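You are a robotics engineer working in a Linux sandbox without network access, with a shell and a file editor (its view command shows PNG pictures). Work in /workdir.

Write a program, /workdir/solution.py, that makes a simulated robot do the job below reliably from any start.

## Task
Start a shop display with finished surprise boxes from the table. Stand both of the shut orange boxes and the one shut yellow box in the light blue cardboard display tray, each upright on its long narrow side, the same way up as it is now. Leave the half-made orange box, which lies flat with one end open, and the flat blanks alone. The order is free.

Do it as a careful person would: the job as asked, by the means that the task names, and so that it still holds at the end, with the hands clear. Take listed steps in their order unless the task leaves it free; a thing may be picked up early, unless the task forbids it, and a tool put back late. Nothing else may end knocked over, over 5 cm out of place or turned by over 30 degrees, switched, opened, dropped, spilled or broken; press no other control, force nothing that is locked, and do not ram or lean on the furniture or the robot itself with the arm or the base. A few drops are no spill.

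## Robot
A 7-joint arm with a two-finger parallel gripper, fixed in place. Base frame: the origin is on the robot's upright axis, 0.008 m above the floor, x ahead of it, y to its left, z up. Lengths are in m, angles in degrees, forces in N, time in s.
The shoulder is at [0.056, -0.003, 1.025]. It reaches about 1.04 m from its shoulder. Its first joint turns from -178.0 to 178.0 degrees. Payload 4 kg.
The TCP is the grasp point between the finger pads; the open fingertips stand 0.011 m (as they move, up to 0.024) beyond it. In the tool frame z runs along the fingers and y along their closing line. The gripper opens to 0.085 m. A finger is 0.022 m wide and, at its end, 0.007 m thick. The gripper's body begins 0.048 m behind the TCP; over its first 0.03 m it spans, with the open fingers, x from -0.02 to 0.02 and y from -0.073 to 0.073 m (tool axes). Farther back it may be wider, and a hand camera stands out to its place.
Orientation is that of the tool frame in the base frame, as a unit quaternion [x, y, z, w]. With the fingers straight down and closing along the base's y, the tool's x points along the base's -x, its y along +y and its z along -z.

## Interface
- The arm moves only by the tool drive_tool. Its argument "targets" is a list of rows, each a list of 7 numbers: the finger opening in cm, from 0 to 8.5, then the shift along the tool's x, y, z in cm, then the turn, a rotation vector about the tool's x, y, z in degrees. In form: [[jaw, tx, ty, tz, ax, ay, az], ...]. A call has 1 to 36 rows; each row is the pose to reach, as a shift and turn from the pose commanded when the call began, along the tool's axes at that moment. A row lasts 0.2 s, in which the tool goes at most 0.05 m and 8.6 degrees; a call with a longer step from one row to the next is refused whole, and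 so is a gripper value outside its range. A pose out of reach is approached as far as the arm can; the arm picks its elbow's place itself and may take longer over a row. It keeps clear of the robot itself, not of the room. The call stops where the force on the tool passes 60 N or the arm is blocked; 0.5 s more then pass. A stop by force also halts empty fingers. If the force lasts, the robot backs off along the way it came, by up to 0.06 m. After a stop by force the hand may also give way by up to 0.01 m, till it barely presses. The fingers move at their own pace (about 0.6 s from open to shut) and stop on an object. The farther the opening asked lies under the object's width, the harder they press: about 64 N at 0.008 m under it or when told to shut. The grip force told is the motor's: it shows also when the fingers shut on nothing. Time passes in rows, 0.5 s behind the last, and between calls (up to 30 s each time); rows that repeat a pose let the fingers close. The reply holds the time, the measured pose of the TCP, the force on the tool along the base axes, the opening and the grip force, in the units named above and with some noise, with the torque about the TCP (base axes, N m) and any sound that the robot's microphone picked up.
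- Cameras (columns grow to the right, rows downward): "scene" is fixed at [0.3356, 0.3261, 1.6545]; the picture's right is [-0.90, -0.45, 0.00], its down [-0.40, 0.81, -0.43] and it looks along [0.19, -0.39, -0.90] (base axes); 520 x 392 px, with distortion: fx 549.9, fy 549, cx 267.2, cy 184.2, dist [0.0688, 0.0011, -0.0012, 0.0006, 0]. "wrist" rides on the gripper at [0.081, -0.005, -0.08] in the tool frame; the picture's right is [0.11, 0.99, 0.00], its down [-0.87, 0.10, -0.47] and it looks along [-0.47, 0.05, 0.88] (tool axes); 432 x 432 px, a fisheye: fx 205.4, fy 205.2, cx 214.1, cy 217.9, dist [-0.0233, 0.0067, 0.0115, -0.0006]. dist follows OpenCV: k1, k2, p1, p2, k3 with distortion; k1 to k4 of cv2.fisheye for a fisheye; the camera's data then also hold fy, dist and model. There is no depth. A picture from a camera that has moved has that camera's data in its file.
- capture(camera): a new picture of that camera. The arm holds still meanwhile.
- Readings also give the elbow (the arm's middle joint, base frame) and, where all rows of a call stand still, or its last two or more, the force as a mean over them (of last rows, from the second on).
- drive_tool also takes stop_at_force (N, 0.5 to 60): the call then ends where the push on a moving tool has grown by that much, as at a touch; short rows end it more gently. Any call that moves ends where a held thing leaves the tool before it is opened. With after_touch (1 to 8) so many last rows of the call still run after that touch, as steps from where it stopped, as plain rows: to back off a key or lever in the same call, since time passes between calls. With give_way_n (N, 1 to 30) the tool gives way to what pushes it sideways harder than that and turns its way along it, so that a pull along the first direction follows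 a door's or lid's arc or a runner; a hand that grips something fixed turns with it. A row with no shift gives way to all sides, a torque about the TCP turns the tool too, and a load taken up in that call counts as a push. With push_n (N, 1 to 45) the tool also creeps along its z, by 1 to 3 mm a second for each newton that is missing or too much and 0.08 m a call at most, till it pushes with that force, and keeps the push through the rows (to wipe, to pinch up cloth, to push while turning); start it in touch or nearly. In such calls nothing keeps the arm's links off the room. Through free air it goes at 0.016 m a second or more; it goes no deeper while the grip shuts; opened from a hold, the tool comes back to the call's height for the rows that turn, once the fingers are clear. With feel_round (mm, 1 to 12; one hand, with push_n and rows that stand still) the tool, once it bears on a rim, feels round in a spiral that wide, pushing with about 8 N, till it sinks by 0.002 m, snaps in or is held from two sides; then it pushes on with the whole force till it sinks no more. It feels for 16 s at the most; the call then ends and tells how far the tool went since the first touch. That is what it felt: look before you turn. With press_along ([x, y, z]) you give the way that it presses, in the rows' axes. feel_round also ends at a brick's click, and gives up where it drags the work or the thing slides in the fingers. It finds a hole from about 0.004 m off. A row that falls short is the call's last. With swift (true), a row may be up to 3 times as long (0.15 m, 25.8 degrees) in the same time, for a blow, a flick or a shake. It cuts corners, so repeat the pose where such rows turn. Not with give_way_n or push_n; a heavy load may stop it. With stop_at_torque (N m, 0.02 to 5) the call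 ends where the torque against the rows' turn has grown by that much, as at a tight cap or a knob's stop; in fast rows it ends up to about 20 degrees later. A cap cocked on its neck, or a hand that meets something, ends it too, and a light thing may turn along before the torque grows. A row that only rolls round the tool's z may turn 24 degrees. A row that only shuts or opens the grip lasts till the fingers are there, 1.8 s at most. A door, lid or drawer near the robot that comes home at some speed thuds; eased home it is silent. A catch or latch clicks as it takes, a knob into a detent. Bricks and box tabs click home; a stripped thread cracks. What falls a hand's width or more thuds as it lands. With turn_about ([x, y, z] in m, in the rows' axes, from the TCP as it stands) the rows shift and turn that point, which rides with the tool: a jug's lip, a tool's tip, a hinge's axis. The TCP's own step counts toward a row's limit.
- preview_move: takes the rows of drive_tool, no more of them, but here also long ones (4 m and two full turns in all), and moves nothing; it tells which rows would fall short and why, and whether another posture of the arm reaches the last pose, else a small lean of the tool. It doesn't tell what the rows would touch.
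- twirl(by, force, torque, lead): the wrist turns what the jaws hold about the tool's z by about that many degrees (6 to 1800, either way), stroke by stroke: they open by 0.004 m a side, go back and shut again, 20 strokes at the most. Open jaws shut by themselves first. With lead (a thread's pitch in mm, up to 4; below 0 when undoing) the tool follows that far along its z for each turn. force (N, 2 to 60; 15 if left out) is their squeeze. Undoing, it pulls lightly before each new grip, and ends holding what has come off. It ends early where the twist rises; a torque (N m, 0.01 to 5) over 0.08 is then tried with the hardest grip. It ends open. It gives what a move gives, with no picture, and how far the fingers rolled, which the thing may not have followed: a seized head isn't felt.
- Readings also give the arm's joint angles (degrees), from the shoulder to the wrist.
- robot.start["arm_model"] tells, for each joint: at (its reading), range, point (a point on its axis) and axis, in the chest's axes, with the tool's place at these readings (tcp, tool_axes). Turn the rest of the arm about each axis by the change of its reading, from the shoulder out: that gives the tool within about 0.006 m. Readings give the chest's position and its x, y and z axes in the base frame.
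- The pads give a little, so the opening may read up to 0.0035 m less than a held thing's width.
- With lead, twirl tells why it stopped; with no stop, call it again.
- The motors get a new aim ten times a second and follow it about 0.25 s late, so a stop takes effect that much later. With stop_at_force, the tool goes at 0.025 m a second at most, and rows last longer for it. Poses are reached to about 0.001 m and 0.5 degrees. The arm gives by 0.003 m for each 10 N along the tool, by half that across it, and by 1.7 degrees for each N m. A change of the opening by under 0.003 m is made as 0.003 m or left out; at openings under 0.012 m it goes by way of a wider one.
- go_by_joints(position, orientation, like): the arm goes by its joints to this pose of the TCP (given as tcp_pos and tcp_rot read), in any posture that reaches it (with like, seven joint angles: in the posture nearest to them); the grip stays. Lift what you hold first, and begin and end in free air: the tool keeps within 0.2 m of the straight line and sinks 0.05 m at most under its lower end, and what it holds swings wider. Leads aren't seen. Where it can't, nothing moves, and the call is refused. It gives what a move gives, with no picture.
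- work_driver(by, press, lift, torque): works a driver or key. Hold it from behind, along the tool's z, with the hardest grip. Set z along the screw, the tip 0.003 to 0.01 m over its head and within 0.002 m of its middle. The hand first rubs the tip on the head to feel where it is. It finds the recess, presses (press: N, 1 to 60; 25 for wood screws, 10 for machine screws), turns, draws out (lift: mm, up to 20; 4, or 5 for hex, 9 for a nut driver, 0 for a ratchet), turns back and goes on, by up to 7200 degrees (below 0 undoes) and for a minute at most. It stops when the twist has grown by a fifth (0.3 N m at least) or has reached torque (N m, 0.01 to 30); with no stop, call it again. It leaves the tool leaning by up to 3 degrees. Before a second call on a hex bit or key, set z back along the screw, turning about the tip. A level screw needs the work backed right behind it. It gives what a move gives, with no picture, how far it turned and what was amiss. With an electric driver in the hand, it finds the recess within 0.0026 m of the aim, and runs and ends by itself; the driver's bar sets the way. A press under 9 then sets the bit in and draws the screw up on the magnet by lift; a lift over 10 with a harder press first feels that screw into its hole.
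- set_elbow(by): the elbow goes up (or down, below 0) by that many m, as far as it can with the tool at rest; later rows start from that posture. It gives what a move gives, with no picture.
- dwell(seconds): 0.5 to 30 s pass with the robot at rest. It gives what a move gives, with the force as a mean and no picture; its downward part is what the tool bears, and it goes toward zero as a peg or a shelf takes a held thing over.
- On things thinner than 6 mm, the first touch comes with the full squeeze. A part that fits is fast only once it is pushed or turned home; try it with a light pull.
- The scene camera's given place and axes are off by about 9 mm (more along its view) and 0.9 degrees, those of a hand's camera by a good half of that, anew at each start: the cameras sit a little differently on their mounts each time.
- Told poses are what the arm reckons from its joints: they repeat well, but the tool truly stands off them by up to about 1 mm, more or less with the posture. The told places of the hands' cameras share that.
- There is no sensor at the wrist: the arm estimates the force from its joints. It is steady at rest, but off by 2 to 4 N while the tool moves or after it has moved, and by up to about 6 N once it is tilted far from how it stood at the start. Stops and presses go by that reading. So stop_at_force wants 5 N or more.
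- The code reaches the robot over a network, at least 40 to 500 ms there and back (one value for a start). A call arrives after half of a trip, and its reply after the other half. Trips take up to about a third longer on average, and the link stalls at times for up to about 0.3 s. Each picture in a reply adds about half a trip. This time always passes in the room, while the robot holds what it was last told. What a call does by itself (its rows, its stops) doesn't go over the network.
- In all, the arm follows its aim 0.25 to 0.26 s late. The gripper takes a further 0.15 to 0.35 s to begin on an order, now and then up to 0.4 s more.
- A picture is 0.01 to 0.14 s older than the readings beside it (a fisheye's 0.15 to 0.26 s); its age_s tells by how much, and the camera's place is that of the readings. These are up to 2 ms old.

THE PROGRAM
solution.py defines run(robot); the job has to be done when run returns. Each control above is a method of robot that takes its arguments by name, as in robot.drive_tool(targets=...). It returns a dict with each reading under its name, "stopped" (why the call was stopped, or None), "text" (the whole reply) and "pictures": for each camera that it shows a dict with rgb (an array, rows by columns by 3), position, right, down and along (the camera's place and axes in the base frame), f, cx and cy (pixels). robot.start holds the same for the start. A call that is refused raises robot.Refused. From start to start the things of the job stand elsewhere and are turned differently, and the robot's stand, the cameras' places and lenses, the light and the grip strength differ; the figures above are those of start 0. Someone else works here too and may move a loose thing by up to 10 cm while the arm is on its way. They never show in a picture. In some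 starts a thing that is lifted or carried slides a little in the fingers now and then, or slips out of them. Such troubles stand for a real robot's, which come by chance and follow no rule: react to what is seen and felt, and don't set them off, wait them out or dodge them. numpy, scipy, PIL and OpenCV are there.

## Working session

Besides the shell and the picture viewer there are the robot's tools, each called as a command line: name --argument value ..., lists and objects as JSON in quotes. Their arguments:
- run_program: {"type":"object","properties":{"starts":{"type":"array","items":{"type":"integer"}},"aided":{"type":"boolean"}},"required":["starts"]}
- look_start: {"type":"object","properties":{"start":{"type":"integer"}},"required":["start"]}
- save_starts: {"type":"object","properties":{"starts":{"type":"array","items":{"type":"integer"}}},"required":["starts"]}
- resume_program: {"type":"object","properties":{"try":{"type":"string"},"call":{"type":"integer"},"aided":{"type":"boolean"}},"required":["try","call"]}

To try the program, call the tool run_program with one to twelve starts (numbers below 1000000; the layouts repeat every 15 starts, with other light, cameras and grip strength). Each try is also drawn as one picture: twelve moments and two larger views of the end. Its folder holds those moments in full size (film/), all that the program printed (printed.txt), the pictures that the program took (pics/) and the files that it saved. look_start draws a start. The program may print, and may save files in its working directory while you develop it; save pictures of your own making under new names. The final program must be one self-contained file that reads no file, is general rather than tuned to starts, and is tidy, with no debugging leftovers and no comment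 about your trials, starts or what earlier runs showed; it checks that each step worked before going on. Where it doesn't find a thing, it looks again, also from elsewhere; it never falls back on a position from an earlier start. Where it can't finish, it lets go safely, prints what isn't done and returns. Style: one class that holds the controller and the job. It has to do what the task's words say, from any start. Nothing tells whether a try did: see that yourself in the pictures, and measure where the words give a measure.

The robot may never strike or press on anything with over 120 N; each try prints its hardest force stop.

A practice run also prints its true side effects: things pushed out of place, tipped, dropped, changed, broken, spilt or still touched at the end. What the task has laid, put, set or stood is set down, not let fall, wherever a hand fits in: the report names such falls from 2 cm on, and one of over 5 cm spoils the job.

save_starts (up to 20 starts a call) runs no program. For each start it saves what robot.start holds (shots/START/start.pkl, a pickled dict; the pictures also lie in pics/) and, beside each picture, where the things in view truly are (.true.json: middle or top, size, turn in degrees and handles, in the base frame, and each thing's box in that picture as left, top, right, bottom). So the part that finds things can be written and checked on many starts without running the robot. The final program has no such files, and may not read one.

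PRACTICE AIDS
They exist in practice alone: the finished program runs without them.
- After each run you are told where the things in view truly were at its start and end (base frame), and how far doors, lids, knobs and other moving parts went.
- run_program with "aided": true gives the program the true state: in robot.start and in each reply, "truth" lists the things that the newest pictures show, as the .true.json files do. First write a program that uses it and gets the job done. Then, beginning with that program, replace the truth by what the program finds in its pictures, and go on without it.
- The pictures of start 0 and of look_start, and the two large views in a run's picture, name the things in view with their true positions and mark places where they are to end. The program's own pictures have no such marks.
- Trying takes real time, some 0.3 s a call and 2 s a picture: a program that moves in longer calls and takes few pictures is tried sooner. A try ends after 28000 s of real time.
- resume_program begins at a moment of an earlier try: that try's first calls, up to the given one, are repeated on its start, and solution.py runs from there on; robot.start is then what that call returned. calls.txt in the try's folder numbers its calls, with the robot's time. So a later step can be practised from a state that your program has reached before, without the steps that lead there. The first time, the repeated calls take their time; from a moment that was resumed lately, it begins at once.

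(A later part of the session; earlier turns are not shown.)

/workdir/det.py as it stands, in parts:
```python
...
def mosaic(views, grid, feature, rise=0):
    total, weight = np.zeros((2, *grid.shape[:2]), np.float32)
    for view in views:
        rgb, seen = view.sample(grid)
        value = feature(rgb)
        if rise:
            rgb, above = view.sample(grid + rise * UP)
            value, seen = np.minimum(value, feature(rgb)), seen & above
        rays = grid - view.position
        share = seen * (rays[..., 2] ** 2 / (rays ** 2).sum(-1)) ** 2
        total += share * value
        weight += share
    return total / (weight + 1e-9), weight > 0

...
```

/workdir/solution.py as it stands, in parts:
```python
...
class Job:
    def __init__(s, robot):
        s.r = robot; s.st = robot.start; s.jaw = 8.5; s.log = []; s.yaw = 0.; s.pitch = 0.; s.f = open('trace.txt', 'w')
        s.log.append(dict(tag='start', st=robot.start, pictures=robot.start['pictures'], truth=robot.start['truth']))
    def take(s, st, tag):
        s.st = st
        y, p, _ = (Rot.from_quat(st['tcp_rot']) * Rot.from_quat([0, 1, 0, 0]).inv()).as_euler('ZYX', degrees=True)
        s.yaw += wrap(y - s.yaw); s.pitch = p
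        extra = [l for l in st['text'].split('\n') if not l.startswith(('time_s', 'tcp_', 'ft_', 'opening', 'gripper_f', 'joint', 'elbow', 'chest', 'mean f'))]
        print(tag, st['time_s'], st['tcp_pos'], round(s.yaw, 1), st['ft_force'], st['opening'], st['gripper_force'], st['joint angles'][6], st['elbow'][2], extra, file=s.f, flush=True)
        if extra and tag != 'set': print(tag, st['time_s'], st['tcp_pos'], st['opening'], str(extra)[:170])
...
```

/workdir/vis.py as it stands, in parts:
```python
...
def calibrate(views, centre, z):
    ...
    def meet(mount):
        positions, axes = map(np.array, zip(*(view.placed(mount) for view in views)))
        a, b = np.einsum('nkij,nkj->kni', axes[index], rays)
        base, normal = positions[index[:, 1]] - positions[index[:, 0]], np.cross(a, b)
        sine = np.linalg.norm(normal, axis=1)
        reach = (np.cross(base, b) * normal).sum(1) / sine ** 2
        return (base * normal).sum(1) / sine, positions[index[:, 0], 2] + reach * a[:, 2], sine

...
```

```bash
cd /workdir; cat > main.py <<'E'
"""Stand the three shut orange and yellow surprise boxes upright in the display tray.

Lengths are in m, angles in degrees and forces in N, all in the robot's base frame.
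"""
import itertools
from types import SimpleNamespace

import cv2
import numpy as np
from scipy import ndimage
from scipy.optimize import least_squares
from scipy.spatial.transform import Rotation

BOXES = 3
LENGTH, HEIGHT, THICK = 0.088, 0.064, 0.020     # a box standing on its long narrow side
TRAY_WIDTH = 0.142                              # first guess; the width is measured
TRAY_DEPTH, TRAY_WALL, TRAY_HEADER = 0.95, 0.355, 0.77      # as shares of the width
CARD = 0.003                                    # thickness of the tray's walls
TABLE_GUESS = 0.75                              # only aims the first pictures

TIP = 0.023                                     # fingertips beyond the TCP, nearly shut
FINGER_WIDTH = 0.022
GRIPS = ((0.025, 0.0145), (0.015, 0.0075))      # depth of a grip, finger thickness within it
SQUEEZE = (4.0, 9.0)                            # holds a carton without crushing it
STIFFNESS = 4000.0                              # squeeze per m of opening under the width
LOOK_HEIGHT = 0.19                              # TCP over the table for overview pictures

UP = np.array([0.0, 0.0, 1.0])
FINGERS_DOWN = Rotation.from_quat([0, 1, 0, 0])


# ---------------------------------------------------------------- geometry

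def wrap(angle, period=360):
    return (angle + period / 2) % period - period / 2


def heading(yaw, pitch=0.0):
    return Rotation.from_euler('ZY', [yaw, pitch], degrees=True).as_matrix()


def plane(centre, half, cell, z):
    """A level grid of points; rows run along x and columns along y."""
    x, y = np.meshgrid(*(c + np.arange(-h, h, cell) for c, h in zip(centre, half)), indexing='ij')
    return np.stack([x, y, np.full_like(x, z)], -1)


def outline(centre, axes, length, width):
    """Marks on a rectangle's sides (+x, +y, -y, -x): point, way out and way along the side."""
    u, v = axes[:, 0], axes[:, 1]
    marks = np.empty((4, 12, 3, 3))
    sides = (u, length, v, width), (v, width, u, length), (-v, width, u, length), (-u, length, v, width)
    for side, (out, across, along, span) in zip(marks, sides):
        side[:, 0] = centre + out * across / 2 + np.outer(np.linspace(-0.38, 0.38, 12), along * span)
        side[:, 1], side[:, 2] = out, along
    return marks


def distance_to(points, centre, yaw, length, width):
    """Level distance of points from a rectangle's edge, below 0 inside it."""
    over = abs((points - centre) @ heading(yaw))[..., :2] - (length / 2, width / 2)
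    return np.linalg.norm(np.maximum(over, 0), axis=-1) + np.minimum(over.max(-1), 0)


def distance_to_tray(points, tray):
    return distance_to(points, tray.centre, tray.yaw, TRAY_DEPTH * tray.width, tray.width)


def distance_to_header(points, tray):
    middle = tray.centre + heading(tray.yaw)[:, 0] * TRAY_DEPTH * tray.width / 2
    return distance_to(points, middle, tray.yaw, CARD, tray.width)


# ---------------------------------------------------------------- cameras

def make_view(picture):
    """A picture with its lens, its camera's pose and a mask of the pixels that show the room."""
    rgb = np.asarray(picture['rgb'], np.float32)
    position = np.asarray(picture['position'], float)
    axes = Rotation.from_matrix(np.column_stack([picture[k] for k in ('right', 'down', 'along')])).as_matrix()
    lens = np.array([[picture['f'], 0, picture['cx']],
                     [0, picture.get('fy', picture['f']), picture['cy']], [0, 0, 1.0]])
    return SimpleNamespace(rgb=rgb, lens=lens, dist=np.asarray(picture.get('dist', np.zeros(5)), float),
                           fisheye=picture.get('model') == 'fisheye', told=(position, axes),
                           position=position, axes=axes, clear=np.ones(rgb.shape[:2], np.float32))


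def mounted(view, mount):
    """The camera's told pose, corrected by a shift and a turn in its own axes."""
    position, axes = view.told
    return position + axes @ mount[:3], axes @ Rotation.from_rotvec(mount[3:]).as_matrix()


def mount_on_hand(view, mount):
    """Correct a wrist view's pose, and mask the gripper and the dark rim of the lens."""
    view.position, view.axes = mounted(view, mount)
    rows, columns = view.clear.shape
    pixels = np.mgrid[:rows, :columns][::-1].reshape(2, 1, -1).T.astype(float, order='C')
    undistort = cv2.fisheye.undistortPoints if view.fisheye else cv2.undistortPoints
    flat = undistort(pixels, view.lens, view.dist).reshape(-1, 2)
    clear = np.hypot(*flat.T) < np.tan(np.radians(63))
    eye = (view.position - view.tcp) @ view.tool
    rays = np.column_stack([flat, np.ones(len(flat))]) @ view.axes.T @ view.tool
    rays[:, 0] = np.minimum(rays[:, 0], -1e-6)
    for x, tip in (-0.014, 0.029), (0, 0.029), (0.014, 0.029), (0.022, -0.012):
        _, y, z = (eye + rays * (x - eye[0]) / rays[:, :1]).T
        aside = abs(y) - view.opening / 2
        clear &= ~((z < tip) & (aside < 0.015 + 1.4 * np.clip(-z, 0, 0.03)) & ((aside > -0.003) | (z < -0.04)))
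    view.clear = clear.reshape(rows, columns).astype(np.float32)


def project(view, points):
    local = (points - view.position) @ view.axes
    depth = np.maximum(local[..., 2], 1e-3)
    x, y = local[..., 0] / depth, local[..., 1] / depth
    r2, k = x * x + y * y, view.dist
    if view.fisheye:
        angle = np.arctan(np.sqrt(r2))
        gain = angle * np.polyval([*k[::-1], 1], angle ** 2) / np.sqrt(r2 + 1e-18)
        x, y = x * gain, y * gain
    else:
        gain = np.polyval([k[4], k[1], k[0], 1], np.minimum(r2, 1))
        x, y = (x * gain + 2 * k[2] * x * y + k[3] * (r2 + 2 * x * x),
                y * gain + 2 * k[3] * x * y + k[2] * (r2 + 2 * y * y))
    return np.stack([x, y], -1) * np.diag(view.lens)[:2] + view.lens[:2, 2]


def sample(view, points):
    """Colours at a grid of points, and which of them are in sight."""
    pixels = project(view, points).astype(np.float32)
    return (cv2.remap(view.rgb, pixels, None, cv2.INTER_LINEAR),
            cv2.remap(view.clear, pixels, None, cv2.INTER_LINEAR) > 0.99)


def brightness(rgb):
    return rgb @ np.float32([0.45, 0.35, 0.2]) / 255


def coolness(rgb):
    return (rgb[..., 2] - rgb[..., 0]) / (rgb[..., 2] + rgb[..., 0] + 20)


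def redness(rgb):
    return (rgb[..., 0] - rgb[..., 1]) / (rgb[..., 0] + rgb[..., 1] + 20)


def landmarks(view, grid):
    """Distinct spots of a view that is laid flat on the grid, with those on bare wood flagged."""
    rgb, seen = sample(view, grid)
    seen &= np.linalg.norm(grid - view.position, axis=-1) < 1.7 * (view.position[2] - grid[0, 0, 2])
    keys, codes = cv2.SIFT_create(4000, contrastThreshold=0.012).detectAndCompute(
        np.uint8(255 * brightness(rgb)), cv2.erode(np.uint8(seen), np.ones((9, 9))))
    cells = np.reshape([key.pt[::-1] for key in keys], (-1, 2)) - 0.25
    spots = grid[0, 0] + np.pad(cells, ((0, 0), (0, 1))) * (grid[1, 1] - grid[0, 0])
    wood = cv2.erode(cv2.blur(redness(rgb), (3, 3)), np.ones((15, 15)))[tuple(cells.astype(int).T)]
    return SimpleNamespace(spots=spots, codes=codes, rays=(spots - view.position) @ view.axes,
                           wood=wood > min(0.03, np.percentile(np.r_[wood, 0], 75)))


def calibrate(views, centre):
    """The wrist camera's mounting error and the table's height, from spots that views share."""
    grid = plane(centre, (0.25, 0.35), 0.001, centre[2])
    marks = [landmarks(view, grid) for view in views]
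    matches = []
    for (i, a), (j, b) in itertools.combinations(enumerate(marks), 2):
        if min(len(a.spots), len(b.spots)) < 2:
            continue
        for best, second in cv2.BFMatcher().knnMatch(a.codes, b.codes, 2):
            m, n = best.queryIdx, best.trainIdx
            if best.distance < 0.75 * second.distance and np.linalg.norm(a.spots[m] - b.spots[n]) < 0.06:
                matches.append(((i, j), (a.rays[m], b.rays[n]), a.wood[m] and b.wood[n]))
    if len(matches) < 200:
        return None
    pairs, rays, wood = map(np.array, zip(*matches))
    rays /= np.linalg.norm(rays, axis=-1, keepdims=True)

    def meet(mount):
        eyes, axes = map(np.array, zip(*(mounted(view, mount) for view in views)))
        a, b = np.einsum('nkij,nkj->kni', axes[pairs], rays)
        base, normal = eyes[pairs[:, 1]] - eyes[pairs[:, 0]], np.cross(a, b)
        sine = np.linalg.norm(normal, axis=1)
        reach = (np.cross(base, b) * normal).sum(1) / sine ** 2
        return (base * normal).sum(1) / sine, eyes[pairs[:, 0], 2] + reach * a[:, 2], sine

    mount = np.zeros(6)
    for scale in 0.003, 0.0005:
        mount = least_squares(lambda m: np.r_[meet(m)[0], 0.05 * m], mount,
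                              loss='cauchy', f_scale=scale, x_scale=0.01).x
    miss, height, sine = meet(mount)
    on_table = wood & (abs(miss) < 0.0015) & (sine > 0.25)
    if on_table.sum() < 25 or np.median(abs(miss)) > 0.001:
        return None
    return mount, np.median(height[on_table])


# ---------------------------------------------------------------- finding things

def mosaic(views, grid, feature, rise=0.0):
    """A feature of the colours on a grid, as a mean over views; with rise, its least at two heights."""
    total, weight = np.zeros((2, *grid.shape[:2]), np.float32)
    for view in views:
        rgb, seen = sample(view, grid)
        value = feature(rgb)
        if rise:
            rgb, seen_above = sample(view, grid + rise * UP)
            value, seen = np.minimum(value, feature(rgb)), seen & seen_above
        rays = grid - view.position
        share = seen * (rays[..., 2] ** 2 / (rays ** 2).sum(-1)) ** 2
        total += share * value
        weight += share
    return total / (weight + 1e-9), weight > 0


def find_rectangles(image, seen, grid, size, band, step, least, sides=4):
    """Centres and yaws, best first, of rectangles that are lighter than their surroundings."""
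    cell = grid[1, 0, 0] - grid[0, 0, 0]
    half, band = np.array(size) / cell / 2, int(band / cell) | 1
    shape, canvas = image.shape[::-1], (int(np.hypot(*image.shape)),) * 2
    best, best_yaw = np.zeros((2, *image.shape), np.float32)
    for yaw in range(0, 180, step):
        turn = cv2.getRotationMatrix2D((shape[0] / 2, shape[1] / 2), -yaw, 1)
        turn[:, 2] += np.subtract(canvas, shape) / 2
        low = cv2.warpAffine(image * seen, turn, canvas)
        high = cv2.warpAffine(np.where(seen, image, 1), turn, canvas, borderValue=1)
        edges = []
        for across, along in (0, 1), (1, 0):
            parts = (-0.5, 0.5) if size[along] > 0.04 else (0,)
            kernel = np.roll([int(1.7 * half[along] / len(parts)) | 1, band], across)
            inner, outer = cv2.blur(low, kernel), cv2.blur(high, kernel)
            for sign in -1, 1:
                drop = (np.roll(inner, sign * round(half[across] - band / 2 - 0.5), across)
                        - np.roll(outer, sign * round(half[across] + band / 2), across))
                edges.append(np.min([np.roll(drop, round(p * half[along]), along) for p in parts], 0))
        edges = np.sort(np.maximum(edges, 0), axis=0)[-sides:]
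        score = cv2.warpAffine(np.sqrt(edges[0] * edges.mean(0)), cv2.invertAffineTransform(turn), shape)
        best_yaw[score > best] = yaw
        best = np.maximum(best, score)
    peaks = np.argwhere((best == ndimage.maximum_filter(best, int(size[1] / cell))) & (best > least))
    return [(grid[p], float(best_yaw[p])) for p in sorted(map(tuple, peaks), key=lambda p: -best[p])]


def fit_edges(views, feature, model, guess, spread, reaches, contrast, tolerance):
    """Fit a model's outline to places where the feature drops outward.

    Returns the parameters and, for each side, the share of its marks that lie on such a drop
    (nan where the side is out of sight).
    """
    guess = params = np.array(guess, float)
    eyes = np.array([view.position for view in views])[:, None, None]
    for reach in reaches:
        marks = model(params)
        marks = np.broadcast_to(marks, (len(views), *marks.shape[-4:]))
        steps, rim = np.arange(-reach - 0.002, reach + 0.0021, 0.00025), 8
        planes, used, shown = [], [], []
        for view, own in zip(views, marks):
            points, outward, along = own.reshape(-1, 3, 3).transpose(1, 0, 2)
            rgb, seen = sample(view, points[:, None] + steps[:, None] * outward[:, None])
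            profile, rows = feature(rgb), np.arange(len(points))
            drop = -ndimage.gaussian_filter1d(profile, 2.5, order=1) * (1 - 0.3 * (steps / reach) ** 2)
            at = rim + np.argmax(drop[:, rim:-rim], axis=1)
            normal = np.cross(points + steps[at, None] * outward - view.position, along)
            planes.append(normal / np.linalg.norm(normal, axis=1, keepdims=True))
            shown.append(seen.all(1) & (abs((planes[-1] * outward).sum(1)) > 0.4))
            used.append(shown[-1] & (profile[rows, at - rim] - profile[rows, at + rim] > contrast))
        planes = np.reshape(planes, marks.shape[:4])
        used, shown = np.reshape([used, shown], (2, *marks.shape[:3]))

        def misses(p):
            return ((model(p)[..., 0, :] - eyes) * planes).sum(-1)

        params = least_squares(lambda p: np.r_[misses(p)[used], 0.0005 * (p - guess) / spread], params,
                               loss='cauchy', f_scale=reach / 3, x_scale=spread, max_nfev=12).x
    hits, shown = (used & (abs(misses(params)) < tolerance)).sum((0, 2)), shown.sum((0, 2))
    return params, np.where(shown > 3, hits / np.maximum(shown, 1), np.nan)


def borne_out(support, least):
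    """Whether all sides but one were in sight, and those lie on edges in the pictures."""
    return np.isnan(support).sum() <= 1 and np.nanmin(support) > least


def fit_box(views, top, yaw):
    """Fit a standing box to its pale top; it is wanted if its sides are orange or yellow."""
    def model(p):
        return outline(p[:3], heading(p[3]), LENGTH + p[4], THICK + p[5])

    spread = [0.01, 0.01, 0.002 if len(views) > 2 else 1e-5, 10, 0.001, 0.001]
    p, support = fit_edges(views, brightness, model, [*top, yaw, 0, 0], spread, (0.004, 0.002), 0.07, 0.0012)
    points, outward, _ = model(p).reshape(-1, 3, 3).transpose(1, 0, 2)
    shades = []
    for view in views:
        rays = view.position - points
        facing = (rays * outward).sum(1) > 0.2 * np.linalg.norm(rays, axis=1)
        rgb, seen = sample(view, points[:, None] - np.outer([0.006, 0.010, 0.014], UP))
        shades.extend(coolness(rgb)[seen & facing[:, None]])
    shade = np.median(shades or [1])
    sure = borne_out(support, 0.45) and np.nanmean(support) > 0.78
    return SimpleNamespace(top=p[:3], yaw=p[3], sure=sure, wanted=sure and shade < 0, support=support, shade=shade)


def find_boxes(views, centre):
    """All boxes that stand on a long narrow side around a place on the table."""
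    grid = plane(centre, (0.24, 0.36), 0.0015, centre[2] + HEIGHT)
    image, seen = mosaic(views, grid, brightness)
    boxes = []
    for top, yaw in find_rectangles(image, seen, grid, (LENGTH, THICK), 0.005, 4, 0.06)[:60]:
        spine = top + np.outer(np.linspace(-0.4, 0.4, 9), heading(yaw)[:, 0] * LENGTH)
        if all(distance_to(spine, box.top, box.yaw, LENGTH, THICK).min() > 0.003 for box in boxes):
            box = fit_box(views, top, yaw)
            if np.nansum(box.support) > 2.0:
                boxes.append(box)
    return boxes


def fit_tray(views, centre, yaw, width, leeway):
    """Fit the tray's outline against the wood: the rim of its far walls and the foot of its near ones."""
    eyes = np.array([view.position for view in views])[:, None]

    def model(p):
        foot = outline(np.r_[p[:2], centre[2]], heading(p[2]), TRAY_DEPTH * p[3], p[3])
        far = ((eyes - foot[:, 0, 0]) * foot[:, 0, 1]).sum(-1) < 0
        marks = np.repeat(foot[None], len(views), 0)
        marks[..., 0, 2] += (far * p[3] * [TRAY_HEADER, TRAY_WALL, TRAY_WALL, TRAY_WALL])[..., None]
        return marks

    p, support = fit_edges(views, coolness, model, [*centre[:2], yaw, width], [0.02, 0.02, 10, leeway],
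                           (0.014, 0.007, 0.003), 0.05, 0.002)
    return SimpleNamespace(centre=np.r_[p[:2], centre[2]], yaw=wrap(p[2]), width=p[3], support=support,
                           sure=borne_out(support[1:], 0.4) and abs(p[3] / TRAY_WIDTH - 1) < 0.18)


def header_blue(views, centre, yaw, width):
    """The share of the header card's supposed place that is bluer than the tray's inside."""
    y, z = np.meshgrid(np.linspace(-0.46, 0.46, 15), np.linspace(TRAY_WALL + 0.06, TRAY_HEADER - 0.03, 6))
    points = centre + width * np.stack([np.full_like(y, TRAY_DEPTH / 2), y, z], -1) @ heading(yaw).T
    blue = []
    for view in views:
        rgb, seen = sample(view, points)
        inside = sample(view, plane(centre, (0.04, 0.04), 0.005, centre[2] + 0.03))[0]
        blue.extend(coolness(rgb)[seen] > np.median(coolness(inside)) + 0.2)
    return np.mean(blue or [0])


def tray_candidates(views, centre, half, width):
    grid = plane(centre, half, 0.003, centre[2])
    image, seen = mosaic(views, grid, lambda rgb: 0.5 + coolness(rgb), TRAY_WALL * width)
    return find_rectangles(image, seen, grid, (0.98 * width,) * 2, 0.02, 6, 0.03, sides=3)[:6]


def find_tray(views, centre, half):
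    """The empty tray: a bluish square on the wood with a plain, pale floor and one tall blue side."""
    found = []
    for spot, yaw in tray_candidates(views, centre, half, TRAY_WIDTH):
        yaw = max(yaw + np.arange(0, 360, 90), key=lambda a: header_blue(views, spot, a, TRAY_WIDTH))
        tray = fit_tray(views, spot, yaw, TRAY_WIDTH, 0.01)
        floor = mosaic(views, plane(tray.centre, (0.03, 0.03), 0.002, centre[2] + 0.02), brightness)[0]
        rough = abs(floor - cv2.GaussianBlur(floor, (0, 0), 3)).mean()
        if rough < 0.018 and floor.mean() > 0.45:
            found.append((np.nansum(tray.support[1:]) + floor.mean() - 30 * rough, tray))
    return max(found, key=lambda pair: pair[0])[1] if found else None


def follow_tray(views, tray):
    """The known tray, with or without boxes in it, where it is now."""
    same = fit_tray(views, tray.centre, tray.yaw, tray.width, 1e-5)
    if same.sure:
        moved = np.linalg.norm(same.centre - tray.centre) > 0.003 or abs(wrap(same.yaw - tray.yaw)) > 2
        return same if moved else tray
    fits = [fit_tray(views, spot, tray.yaw + wrap(yaw - tray.yaw, 90), tray.width, 1e-5)
            for spot, yaw in tray_candidates(views, tray.centre, (0.21, 0.21), tray.width)]
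    return max((fit for fit in fits if fit.sure), key=lambda fit: np.nansum(fit.support), default=None)


# ---------------------------------------------------------------- the job

class DisplayJob:
    """Drives the arm and does the job. A tool pose is a position, a yaw and a pitch about the
    fingers' closing line; at yaw 0 and pitch 0 the fingers point down and close along y."""

    def __init__(self, robot):
        self.robot = robot
        self.yaw = 0.0
        self.note(robot.start)
        self.jaws = min(self.state['opening'], 0.085)
        self.mount = np.zeros(6)
        self.table = TABLE_GUESS
        self.tray = None
        self.boxes = []
        self.filled = set()

    # ---- moving

    def note(self, reply):
        self.state = reply
        self.position = np.array(reply['tcp_pos'], float)
        self.tool = Rotation.from_quat(reply['tcp_rot'])
        yaw, self.pitch, _ = (self.tool * FINGERS_DOWN.inv()).as_euler('ZYX', degrees=True)
        self.yaw += wrap(yaw - self.yaw)

    def path(self, position, yaw, pitch, step, turn=7.5):
        start, end = np.r_[self.position, self.yaw, self.pitch], np.r_[position, yaw, pitch]
        count = max(np.linalg.norm((end - start)[:3]) / step, np.linalg.norm((end - start)[3:]) / turn)
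        return np.linspace(start, end, int(count) + 2)[1:]

    def rows(self, poses):
        back = self.tool.inv()
        turns = back * Rotation.from_euler('ZY', poses[:, 3:], degrees=True) * FINGERS_DOWN
        return np.column_stack([np.full(len(poses), 100 * self.jaws), 100 * back.apply(poses[:, :3] - self.position),
                                turns.as_rotvec(degrees=True)]).tolist()

    def move(self, position, yaw, pitch=0.0, step=0.035, **limits):
        """Go straight to a pose; tells whether the tool got there."""
        poses = self.path(position, yaw, pitch, step)
        for part in np.array_split(poses, int(np.ceil(len(poses) / 22))):
            self.note(self.robot.drive_tool(targets=self.rows(part), **limits))
            short = np.linalg.norm(self.position - part[-1, :3]) > 0.005
            if self.state['stopped'] or short or np.hypot(*(part[-1, 3:] - (self.yaw, self.pitch))) > 3:
                return False
        return True

    def rise(self, height, step=0.02):
        """Go straight up, if the TCP is lower than this over the table."""
        z = self.table + height
        return self.position[2] > z - 0.004 or self.move(np.r_[self.position[:2], z], self.yaw, self.pitch, step)

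    def sink(self, position, yaw, pitch, step, force):
        """Go down to a pose unless something is in the way; a stop with no lasting push is passed over."""
        resting = self.state['ft_force'][2]
        for _ in range(3):
            if self.move(position, yaw, pitch, step, stop_at_force=force):
                return True
            if self.state['ft_force'][2] > resting + 2 or 'left the tool' in self.state['text']:
                break
        return False

    def reachable(self, position, yaw, pitch):
        reply = self.robot.preview_move(targets=self.rows(self.path(position, yaw, pitch, 0.05, 20)))
        return 'short' not in reply['text']

    def wrist_angle(self, position, yaw):
        """Roughly what the last joint will read at a pose."""
        swing = np.degrees(np.arctan2(position[1], position[0]) - np.arctan2(self.position[1], self.position[0]))
        return self.state['joint angles'][6] + yaw - self.yaw - swing

    def travel(self, position, yaw, pitch=0.0, period=360, step=0.035):
        """Go to a pose by the least turn that the wrist allows; returns the yaw taken, or None."""
        nearest = self.yaw + wrap(yaw - self.yaw, period)
        choices = [a for a in nearest + period * np.arange(-2, 3) if abs(self.wrist_angle(position, a)) < 215]
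        for choice in sorted(choices, key=lambda a: abs(a - self.yaw)):
            if self.reachable(position, choice, pitch) and self.move(position, choice, pitch, step):
                return choice
            if self.state['stopped']:
                break
        return None

    def set_jaws(self, opening):
        self.jaws = opening
        self.note(self.robot.drive_tool(targets=[[100 * opening, 0, 0, 0, 0, 0, 0]] * 3))

    def holding(self):
        return self.state['gripper_force'] > 0.8

    def grip(self, width):
        """Close on a carton until the squeeze is enough to hold it and too little to crush it."""
        opening = width - 0.0015
        for _ in range(5):
            self.set_jaws(opening)
            force = self.state['gripper_force']
            if SQUEEZE[0] <= force <= SQUEEZE[1] and not self.state['stopped']:
                return True
            opening -= np.clip((np.mean(SQUEEZE) - force) / STIFFNESS, -0.001, 0.0006)
            self.set_jaws(width + 0.005)
        return False

    # ---- looking

    def look(self):
        """A wrist view, taken once the arm has come to rest."""
        self.note(self.robot.dwell(seconds=0.6))
        view = make_view(self.robot.capture(camera='wrist')['pictures']['wrist'])
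        view.tcp, view.tool, view.opening = self.position, self.tool.as_matrix(), self.state['opening']
        mount_on_hand(view, self.mount)
        return view

    def look_down_on(self, spot, turn=20, pitch=0.0, height=LOOK_HEIGHT):
        """A view from over a spot, with the hand turned away from the wrist's nearer stop."""
        bearing = np.degrees(np.arctan2(spot[1], spot[0]))
        middle = self.yaw - self.wrist_angle(spot, self.yaw)
        side = np.copysign(1, self.yaw - middle)
        yaw = middle + wrap(bearing + 180 - middle) + side * (180 - turn)
        position = np.r_[spot[:2], self.table + height] + heading(yaw)[:, 0] * 0.07
        for _ in range(5):
            if self.reachable(position, yaw, pitch):
                break
            position -= heading(bearing)[:, 0] * 0.03
        self.move(position, yaw, pitch)
        return self.look()

    def spot_tray(self):
        """The tray's rough place, from the scene camera; the arm moves out of its way if need be."""
        ahead = np.array([0.62, 0.0, self.table])
        tray = find_tray([make_view(self.robot.start['pictures']['scene'])], ahead, (0.33, 0.5))
        for side in 0.25, -0.25, 0.0:
            if tray is None:
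                wrist = self.look_down_on([0.45, side], height=0.3)
                scene = make_view(self.robot.capture(camera='scene')['pictures']['scene'])
                tray = find_tray([scene], ahead, (0.33, 0.5)) or find_tray([wrist], ahead, (0.33, 0.5))
        return None if tray is None else tray.centre

    def survey(self):
        """Look from several sides to find the camera's true seat, the table's height, tray and boxes."""
        centre = self.spot_tray()
        if centre is None:
            return False
        stations = ((-0.10, -0.10, 20, 0, 0.21), (-0.10, 0.10, 20, 0, 0.19), (-0.07, 0.12, 90, 25, 0.17),
                    (-0.07, -0.06, 90, -20, 0.21), (-0.07, -0.03, 150, 20, 0.17), (-0.06, 0.12, 150, 0, 0.19))
        for lift in 0.0, 0.03, 0.06:
            views = [self.look_down_on(centre + (x, y, 0), turn, pitch, height + lift)
                     for x, y, turn, pitch, height in stations]
            found = calibrate(views, centre)
            if found is None:
                continue
            self.mount, self.table = found
            centre[2] = self.table
            for view in views:
                mount_on_hand(view, self.mount)
            self.tray = find_tray(views, centre, (0.25, 0.35))
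            if self.tray is not None and self.tray.sure:
                self.boxes = find_boxes(views, self.tray.centre)
                return True
        return False

    def wanted(self):
        return [box for box in self.boxes if box.wanted]

    def scan(self):
        """Find the tray and the boxes anew, from more places if some are missing."""
        self.rise(LOOK_HEIGHT - 0.03)
        self.jaws = 0.085
        centre = self.tray.centre
        near = [centre + (-0.04, -0.05, 0), centre + (-0.04, 0.05, 0)]
        for box in self.wanted():
            if min(np.linalg.norm((box.top - spot)[:2]) for spot in near) > 0.07:
                near.append(box.top)
        wide = [centre + (x, y, 0) for x, y in ((-0.02, 0.18), (-0.14, 0.12), (-0.14, -0.04), (-0.06, -0.16))]
        for spots in near, near + wide:
            views = [self.look_down_on(spot) for spot in spots]
            tray = follow_tray(views, self.tray)
            self.tray = tray or self.tray
            self.boxes = find_boxes(views, self.tray.centre)
            if tray is not None and len(self.wanted()) == BOXES:
                break
        self.filled &= {self.slot_of(box) for box in self.wanted()}
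        return tray is not None

    # ---- planning

    def slot_place(self, slot):
        """Where the top of a box belongs in slot -1, 0 or 1, with room for a finger on either side."""
        inside = self.tray.width - 2 * CARD
        pitch = THICK + (inside - BOXES * THICK) / 4 + 0.003
        return self.tray.centre + heading(self.tray.yaw) @ [0, slot * pitch, HEIGHT + CARD / 2]

    def slot_of(self, box):
        for slot in -1, 0, 1:
            off = (box.top - self.slot_place(slot)) @ heading(self.tray.yaw)
            if (abs(off) < (0.022, 0.009, 0.006)).all() and abs(wrap(box.yaw - self.tray.yaw, 180)) < 12:
                return slot
        return None

    def clearance(self, points, box):
        """Level distance of points from the tray's walls and from all boxes but this one."""
        gaps = [distance_to(points, other.top, other.yaw, LENGTH, THICK) for other in self.boxes if other is not box]
        return np.min([abs(distance_to_tray(points, self.tray) + CARD / 2) + CARD, *gaps], axis=0)

    def plan_grip(self, box):
        """Where along a box, how deep and how wide to grip, so that the fingers miss its neighbours."""
        axes, grips = heading(box.yaw), []
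        out = np.arange(0.001, 0.031, 0.0005)
        x, y = np.meshgrid(np.linspace(-1, 1, 11) * (FINGER_WIDTH / 2 + 0.003), THICK / 2 + out)
        lanes = np.stack([np.hstack([x, x]), np.hstack([y, -y])], -1) @ axes[:, :2].T
        for shift in np.arange(-0.027, 0.028, 0.003):
            top = box.top + shift * axes[:, 0]
            room = out[self.clearance(top + lanes, box).min(1) < 0].min(initial=out[-1])
            for depth, finger in GRIPS:
                play = (room - finger) / 2
                merit = min(play, 0.005) - 0.06 * abs(shift) + 0.22 * depth
                grips.append(SimpleNamespace(box=box, shift=shift, depth=depth, merit=round(merit, 4),
                                             opening=THICK + 0.0005 + 2 * np.clip(play, 0.0025, 0.007)))
        return max(grips, key=lambda grip: grip.merit)

    def choose_slot(self, box):
        """A free slot for this box; the farthest first, so that no box is carried over another."""
        def merit(slot):
            place = self.slot_place(slot)
            rim = outline(place, heading(self.tray.yaw), LENGTH, THICK)[..., 0, :]
            return min(self.clearance(rim, box).min(), 0.011), np.linalg.norm(place - box.top)

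        slot = max({-1, 0, 1} - self.filled, key=merit)
        return slot if merit(slot)[0] > 0.006 else None

    def choose_lean(self, slot):
        """How far the hand has to lean outward to reach over a slot."""
        joints = np.array(self.robot.start['arm_model']['point'])
        arm = np.linalg.norm(joints[3] - joints[1]) + np.linalg.norm(joints[5] - joints[3])
        hand = np.linalg.norm(joints[5] - self.robot.start['arm_model']['tcp'])
        over = self.slot_place(slot) + (HEIGHT + 0.025) * UP - joints[1] - self.state['chest position']
        for lean in 0, -8, -16:
            if np.linalg.norm(over + hand * heading(self.tray.yaw, lean)[:, 2]) < arm - 0.015:
                return lean
        return -24

    # ---- handling

    def pick(self, grip, lean):
        """Take a box by its faces. Returns where its top's middle is from the TCP, in the box's axes."""
        box = grip.box
        hold = np.array([-grip.shift, 0, grip.depth]) - TIP * heading(0, lean)[:, 2]
        self.jaws = grip.opening
        yaw = self.travel(box.top + 0.09 * UP, box.yaw, lean, period=180)
        if yaw is None:
            return None
        if abs(wrap(yaw - box.yaw)) > 90:
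            hold[0] += 2 * grip.shift
        top = box.top
        for _ in range(3):
            if not self.move(top - heading(yaw) @ hold + (grip.depth + 0.014) * UP, yaw, lean, 0.015):
                return None
            now = fit_box([self.look()], top, yaw)
            if not now.sure:
                return None
            aimed = np.linalg.norm(now.top - top) < 0.002 and abs(now.yaw - yaw) < 2
            top, yaw = now.top, now.yaw
            if aimed:
                break
        if not (self.sink(top - heading(yaw) @ hold, yaw, lean, 0.004, 7) and self.grip(THICK)):
            return None
        return (top - self.position) @ heading(yaw) * (1, 0, 1)

    def carry(self, top, yaw, hold, period=360):
        """Lift the held box clear of all on its way and bring it over a place; returns the yaw taken."""
        goal = top - heading(yaw) @ hold
        by_header = distance_to_header(np.linspace(self.position, goal, 30), self.tray).min() < 0.03
        height = (TRAY_HEADER * self.tray.width if by_header else HEIGHT) + 0.016 + HEIGHT - hold[2]
        lean = self.pitch
        if not (self.rise(height, 0.01) and self.holding()):
            return None
        return self.travel(np.r_[goal[:2], self.table + height], yaw, lean, period, 0.018)

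    def set_down(self, top, yaw, lean, hold):
        """Lower the held box until it stands, and only then let go."""
        goal = top - heading(yaw) @ hold
        if self.sink(goal + 0.008 * UP, yaw, lean, 0.005, 6):
            self.sink(goal - 0.002 * UP, yaw, lean, 0.001, 5)
        if not self.holding() or self.position[2] > goal[2] + 0.02:
            return False
        self.set_jaws(THICK + 0.006)
        self.rise(self.position[2] - self.table + 0.035, 0.006)
        return True

    def place(self, slot, lean, hold):
        """Stand the held box in a slot, after a look at whether the tray is still where it was."""
        for _ in range(4):
            yaw = self.carry(self.slot_place(slot), self.tray.yaw, hold)
            if not self.holding():
                return False
            if yaw is None:
                continue
            views = [self.look()]
            tray = follow_tray(views, self.tray)
            if tray is self.tray:
                return self.holding() and self.set_down(self.slot_place(slot), yaw, lean, hold)
            self.rise(0.2)
            views = [self.look_down_on(self.tray.centre + (-0.05, y, 0), pitch=lean, height=0.21) for y in (-0.06, 0.06)]
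            self.tray = follow_tray(views, self.tray) or self.tray
        return False

    def transfer(self, grip, slot):
        """Move one box into a slot; if that fails, stand it back where it came from."""
        lean = self.choose_lean(slot)
        hold = self.pick(grip, lean)
        if hold is None:
            return
        if self.place(slot, lean, hold):
            self.filled.add(slot)

    def run(self):
        if not self.survey():
            print('Not done: the display tray was not found, so no box was moved.')
            return
        for _ in range(4 * BOXES):
            grips = [self.plan_grip(box) for box in self.wanted() if self.slot_of(box) not in self.filled]
            if len(self.filled) == BOXES:
                break
            grips.sort(key=lambda g: (-g.merit, distance_to_tray(g.box.top, self.tray)))
            for grip in grips:
                slot = self.choose_slot(grip.box)
                if slot is not None:
                    self.transfer(grip, slot)
                    break
            self.scan()
        print(f'{len(self.filled)} of {BOXES} boxes stand in the tray.')


def run(robot):
    DisplayJob(robot).run()
E
cat > tail.py <<'E'


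# ======== development logging only
import pickle as _pk
_clean_run = run
class _Spy:
    def __init__(s, r):
        s.r = r; s.start = r.start; s.st = r.start; s.f = open('trace.txt', 'w'); s.n = 0
        s.log = [dict(tag='start', n=0, st=r.start, pictures=r.start['pictures'], truth=r.start.get('truth'))]
    def __getattr__(s, name):
        def call(**kw):
            import sys
            st = getattr(s.r, name)(**kw); s.n += 1
            fr = sys._getframe(1); tags = []
            while fr and fr.f_code.co_name != 'run': tags.append(fr.f_code.co_name); fr = fr.f_back
            tag = '/'.join([t for t in tags if t[0] != '<'][:3][::-1])
            if name == 'capture': s.log.append(dict(tag=tag, n=s.n, st=s.st, pictures=st['pictures'], truth=st.get('truth')))
            elif name == 'preview_move': print(s.n, tag, 'PREVIEW', st['text'][:300].replace('\n', '|'), list(st), file=s.f, flush=True)
            else:
                s.st = st
                extra = [l for l in st['text'].split('\n') if not l.startswith(('time_s', 'tcp_', 'ft_', 'opening', 'gripper_f', 'joint', 'elbow', 'chest', 'mean f'))]
                e = (Rotation.from_quat(st['tcp_rot']) * FINGERS_DOWN.inv()).as_euler('ZYX', degrees=True).round(1).tolist()
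                print(s.n, tag, st['time_s'], st['tcp_pos'], e[:2], st['ft_force'], st['opening'], st['gripper_force'], 'q7', st['joint angles'][6], extra or '', file=s.f, flush=True)
                if extra and not ('set_down' in tag and 'force on the tool' in extra[0]): print(s.n, tag, st['tcp_pos'], st['opening'], str(extra)[:110])
            return st
        return call
def _spy_on(name, fmt):
    old = getattr(DisplayJob, name)
    def new(self, *a, **k):
        r = old(self, *a, **k)
        print('##', name, fmt(self, r, *a), file=self.robot.f, flush=True)
        self.robot.log[0]['cal'] = (self.mount, self.table)
        return r
    setattr(DisplayJob, name, new)
_r = lambda v, n=4: np.round(v, n).tolist()
_world = lambda s, r: (r, _r(s.table), s.tray and (_r(s.tray.centre), _r(s.tray.yaw, 1), _r(s.tray.width)), [(_r(b.top), _r(b.yaw, 1), _r(b.support, 2)) for b in s.wanted()], s.filled)
_spy_on('survey', _world); _spy_on('scan', _world)
_spy_on('pick', lambda s, r, g, *a: (None if r is None else str(r), _r(g.shift), g.depth, _r(g.opening), a))
def run(robot):
    spy = _Spy(robot); spy.Refused = robot.Refused
    try: _clean_run(spy)
    finally: _pk.dump(spy.log, open('log.pkl', 'wb'))
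E
cat main.py tail.py > solution.py; python3 -c "import solution"
```

```text
(no output)
```

run_program --starts '[12]' --aided true

```text
start 12: the program ran to its end; ended at 154 s after 127 calls; force stops 0; side effects: none; picture: runs/007_start12/film.png
truly, at the start (base frame, m): surprise box middle [0.678, 0.104, 0.773], turned -75.0 degrees; display tray top [0.733, -0.023, 0.742], turned -90.0 degrees; surprise box middle [0.699, 0.181, 0.773], turned -91.0 degrees; surprise box middle [0.615, -0.04, 0.773], turned -32.0 degrees; half-made box bottom flap tab middle [0.619, -0.253, 0.766], turned to 0.0 degrees (shut 0.0, open 90.0); half-made box bottom flap middle [0.625, -0.24, 0.765], turned to 90.0 degrees (shut 0.0, open 100.0)
truly, at the end (base frame, m): surprise box middle [0.731, -0.067, 0.775], turned -90.0 degrees; surprise box middle [0.731, -0.023, 0.775], turned -90.0 degrees; surprise box middle [0.732, 0.022, 0.775], turned 90.0 degrees; surprise box middle [0.744, 0.224, 0.773], turned -82.0 degrees; surprise box middle [0.736, 0.252, 0.773], turned -79.0 degrees; surprise box middle [0.73, 0.28, 0.773], turned -81.0 degrees; surprise box middle [0.633, 0.215, 0.773], turned -91.0 degrees; surprise box middle [0.635, 0.243, 0.773], turned -87.0 degrees; surprise box middle [0.729, 0.305, 0.773], turned -79.0 degrees; yellow surprise box lid tab middle [0.693, 0.03, 0.775], turned to 90.0 degrees (shut 0.0, open 90.0); surprise box middle [0.632, 0.268, 0.773], turned -86.0 degrees; toy dinosaur middle [0.853, 0.141, 0.746], turned -69.0 degrees; yellow surprise box lid middle [0.687, 0.021, 0.775], turned to 0.0 degrees (shut 0.0, open 100.0); bottom green flat box blank bottom flap tab middle [0.851, 0.216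, 0.743], turned to 0.0 degrees (shut 0.0, open 90.0); surprise box middle [0.729, 0.33, 0.773], turned -79.0 degrees; second-from-top green flat box blank bottom flap t middle [0.867, 0.201, 0.746], turned to 0.0 degrees (shut 0.0, open 90.0)
truly, parts that move: half-made box bottom flap tab turns from 0 (shut) to 90 (open) degrees: 0 at the start, 0 to 0 on the way, 0 at the end; half-made box bottom flap turns from 0 (shut) to 100 (open) degrees: 90 at the start, 90 to 90 on the way, 90 at the end; half-made box top lid tab turns from 0 (shut) to 90 (open) degrees: 90 at the start, 90 to 90 on the way, 90 at the end; half-made box top lid turns from 0 (shut) to 100 (open) degrees: -0 at the start, -0 to -0 on the way, -0 at the end; half-made box front panel turns from 1 (shut) to 179 (open) degrees: 90 at the start, 90 to 90 on the way, 90 at the end; leftmost orange flat box blank top left dust flap turns from -30 (shut) to 110 (open) degrees: -0 at the start, -0 to -0 on the way, -0 at the end; leftmost orange flat box blank front panel turns from 1 (shut) to 179 (open) degrees: 3 at the start, 3 to 3 on the way, 3 at the end; half-made box barcode panel turns from 1 (shut) to 179 (open) degrees: 90 at the start, 90 to 90 on the way, 90 at the end
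102 pick/sink/move [0.6999, 0.1807, 0.8203] 0.0275 ["stopped in row 8: the force on the tool changed by as much as was asked; the commanded pose now lies on the 
3 of 3 boxes stand in the tray.
```

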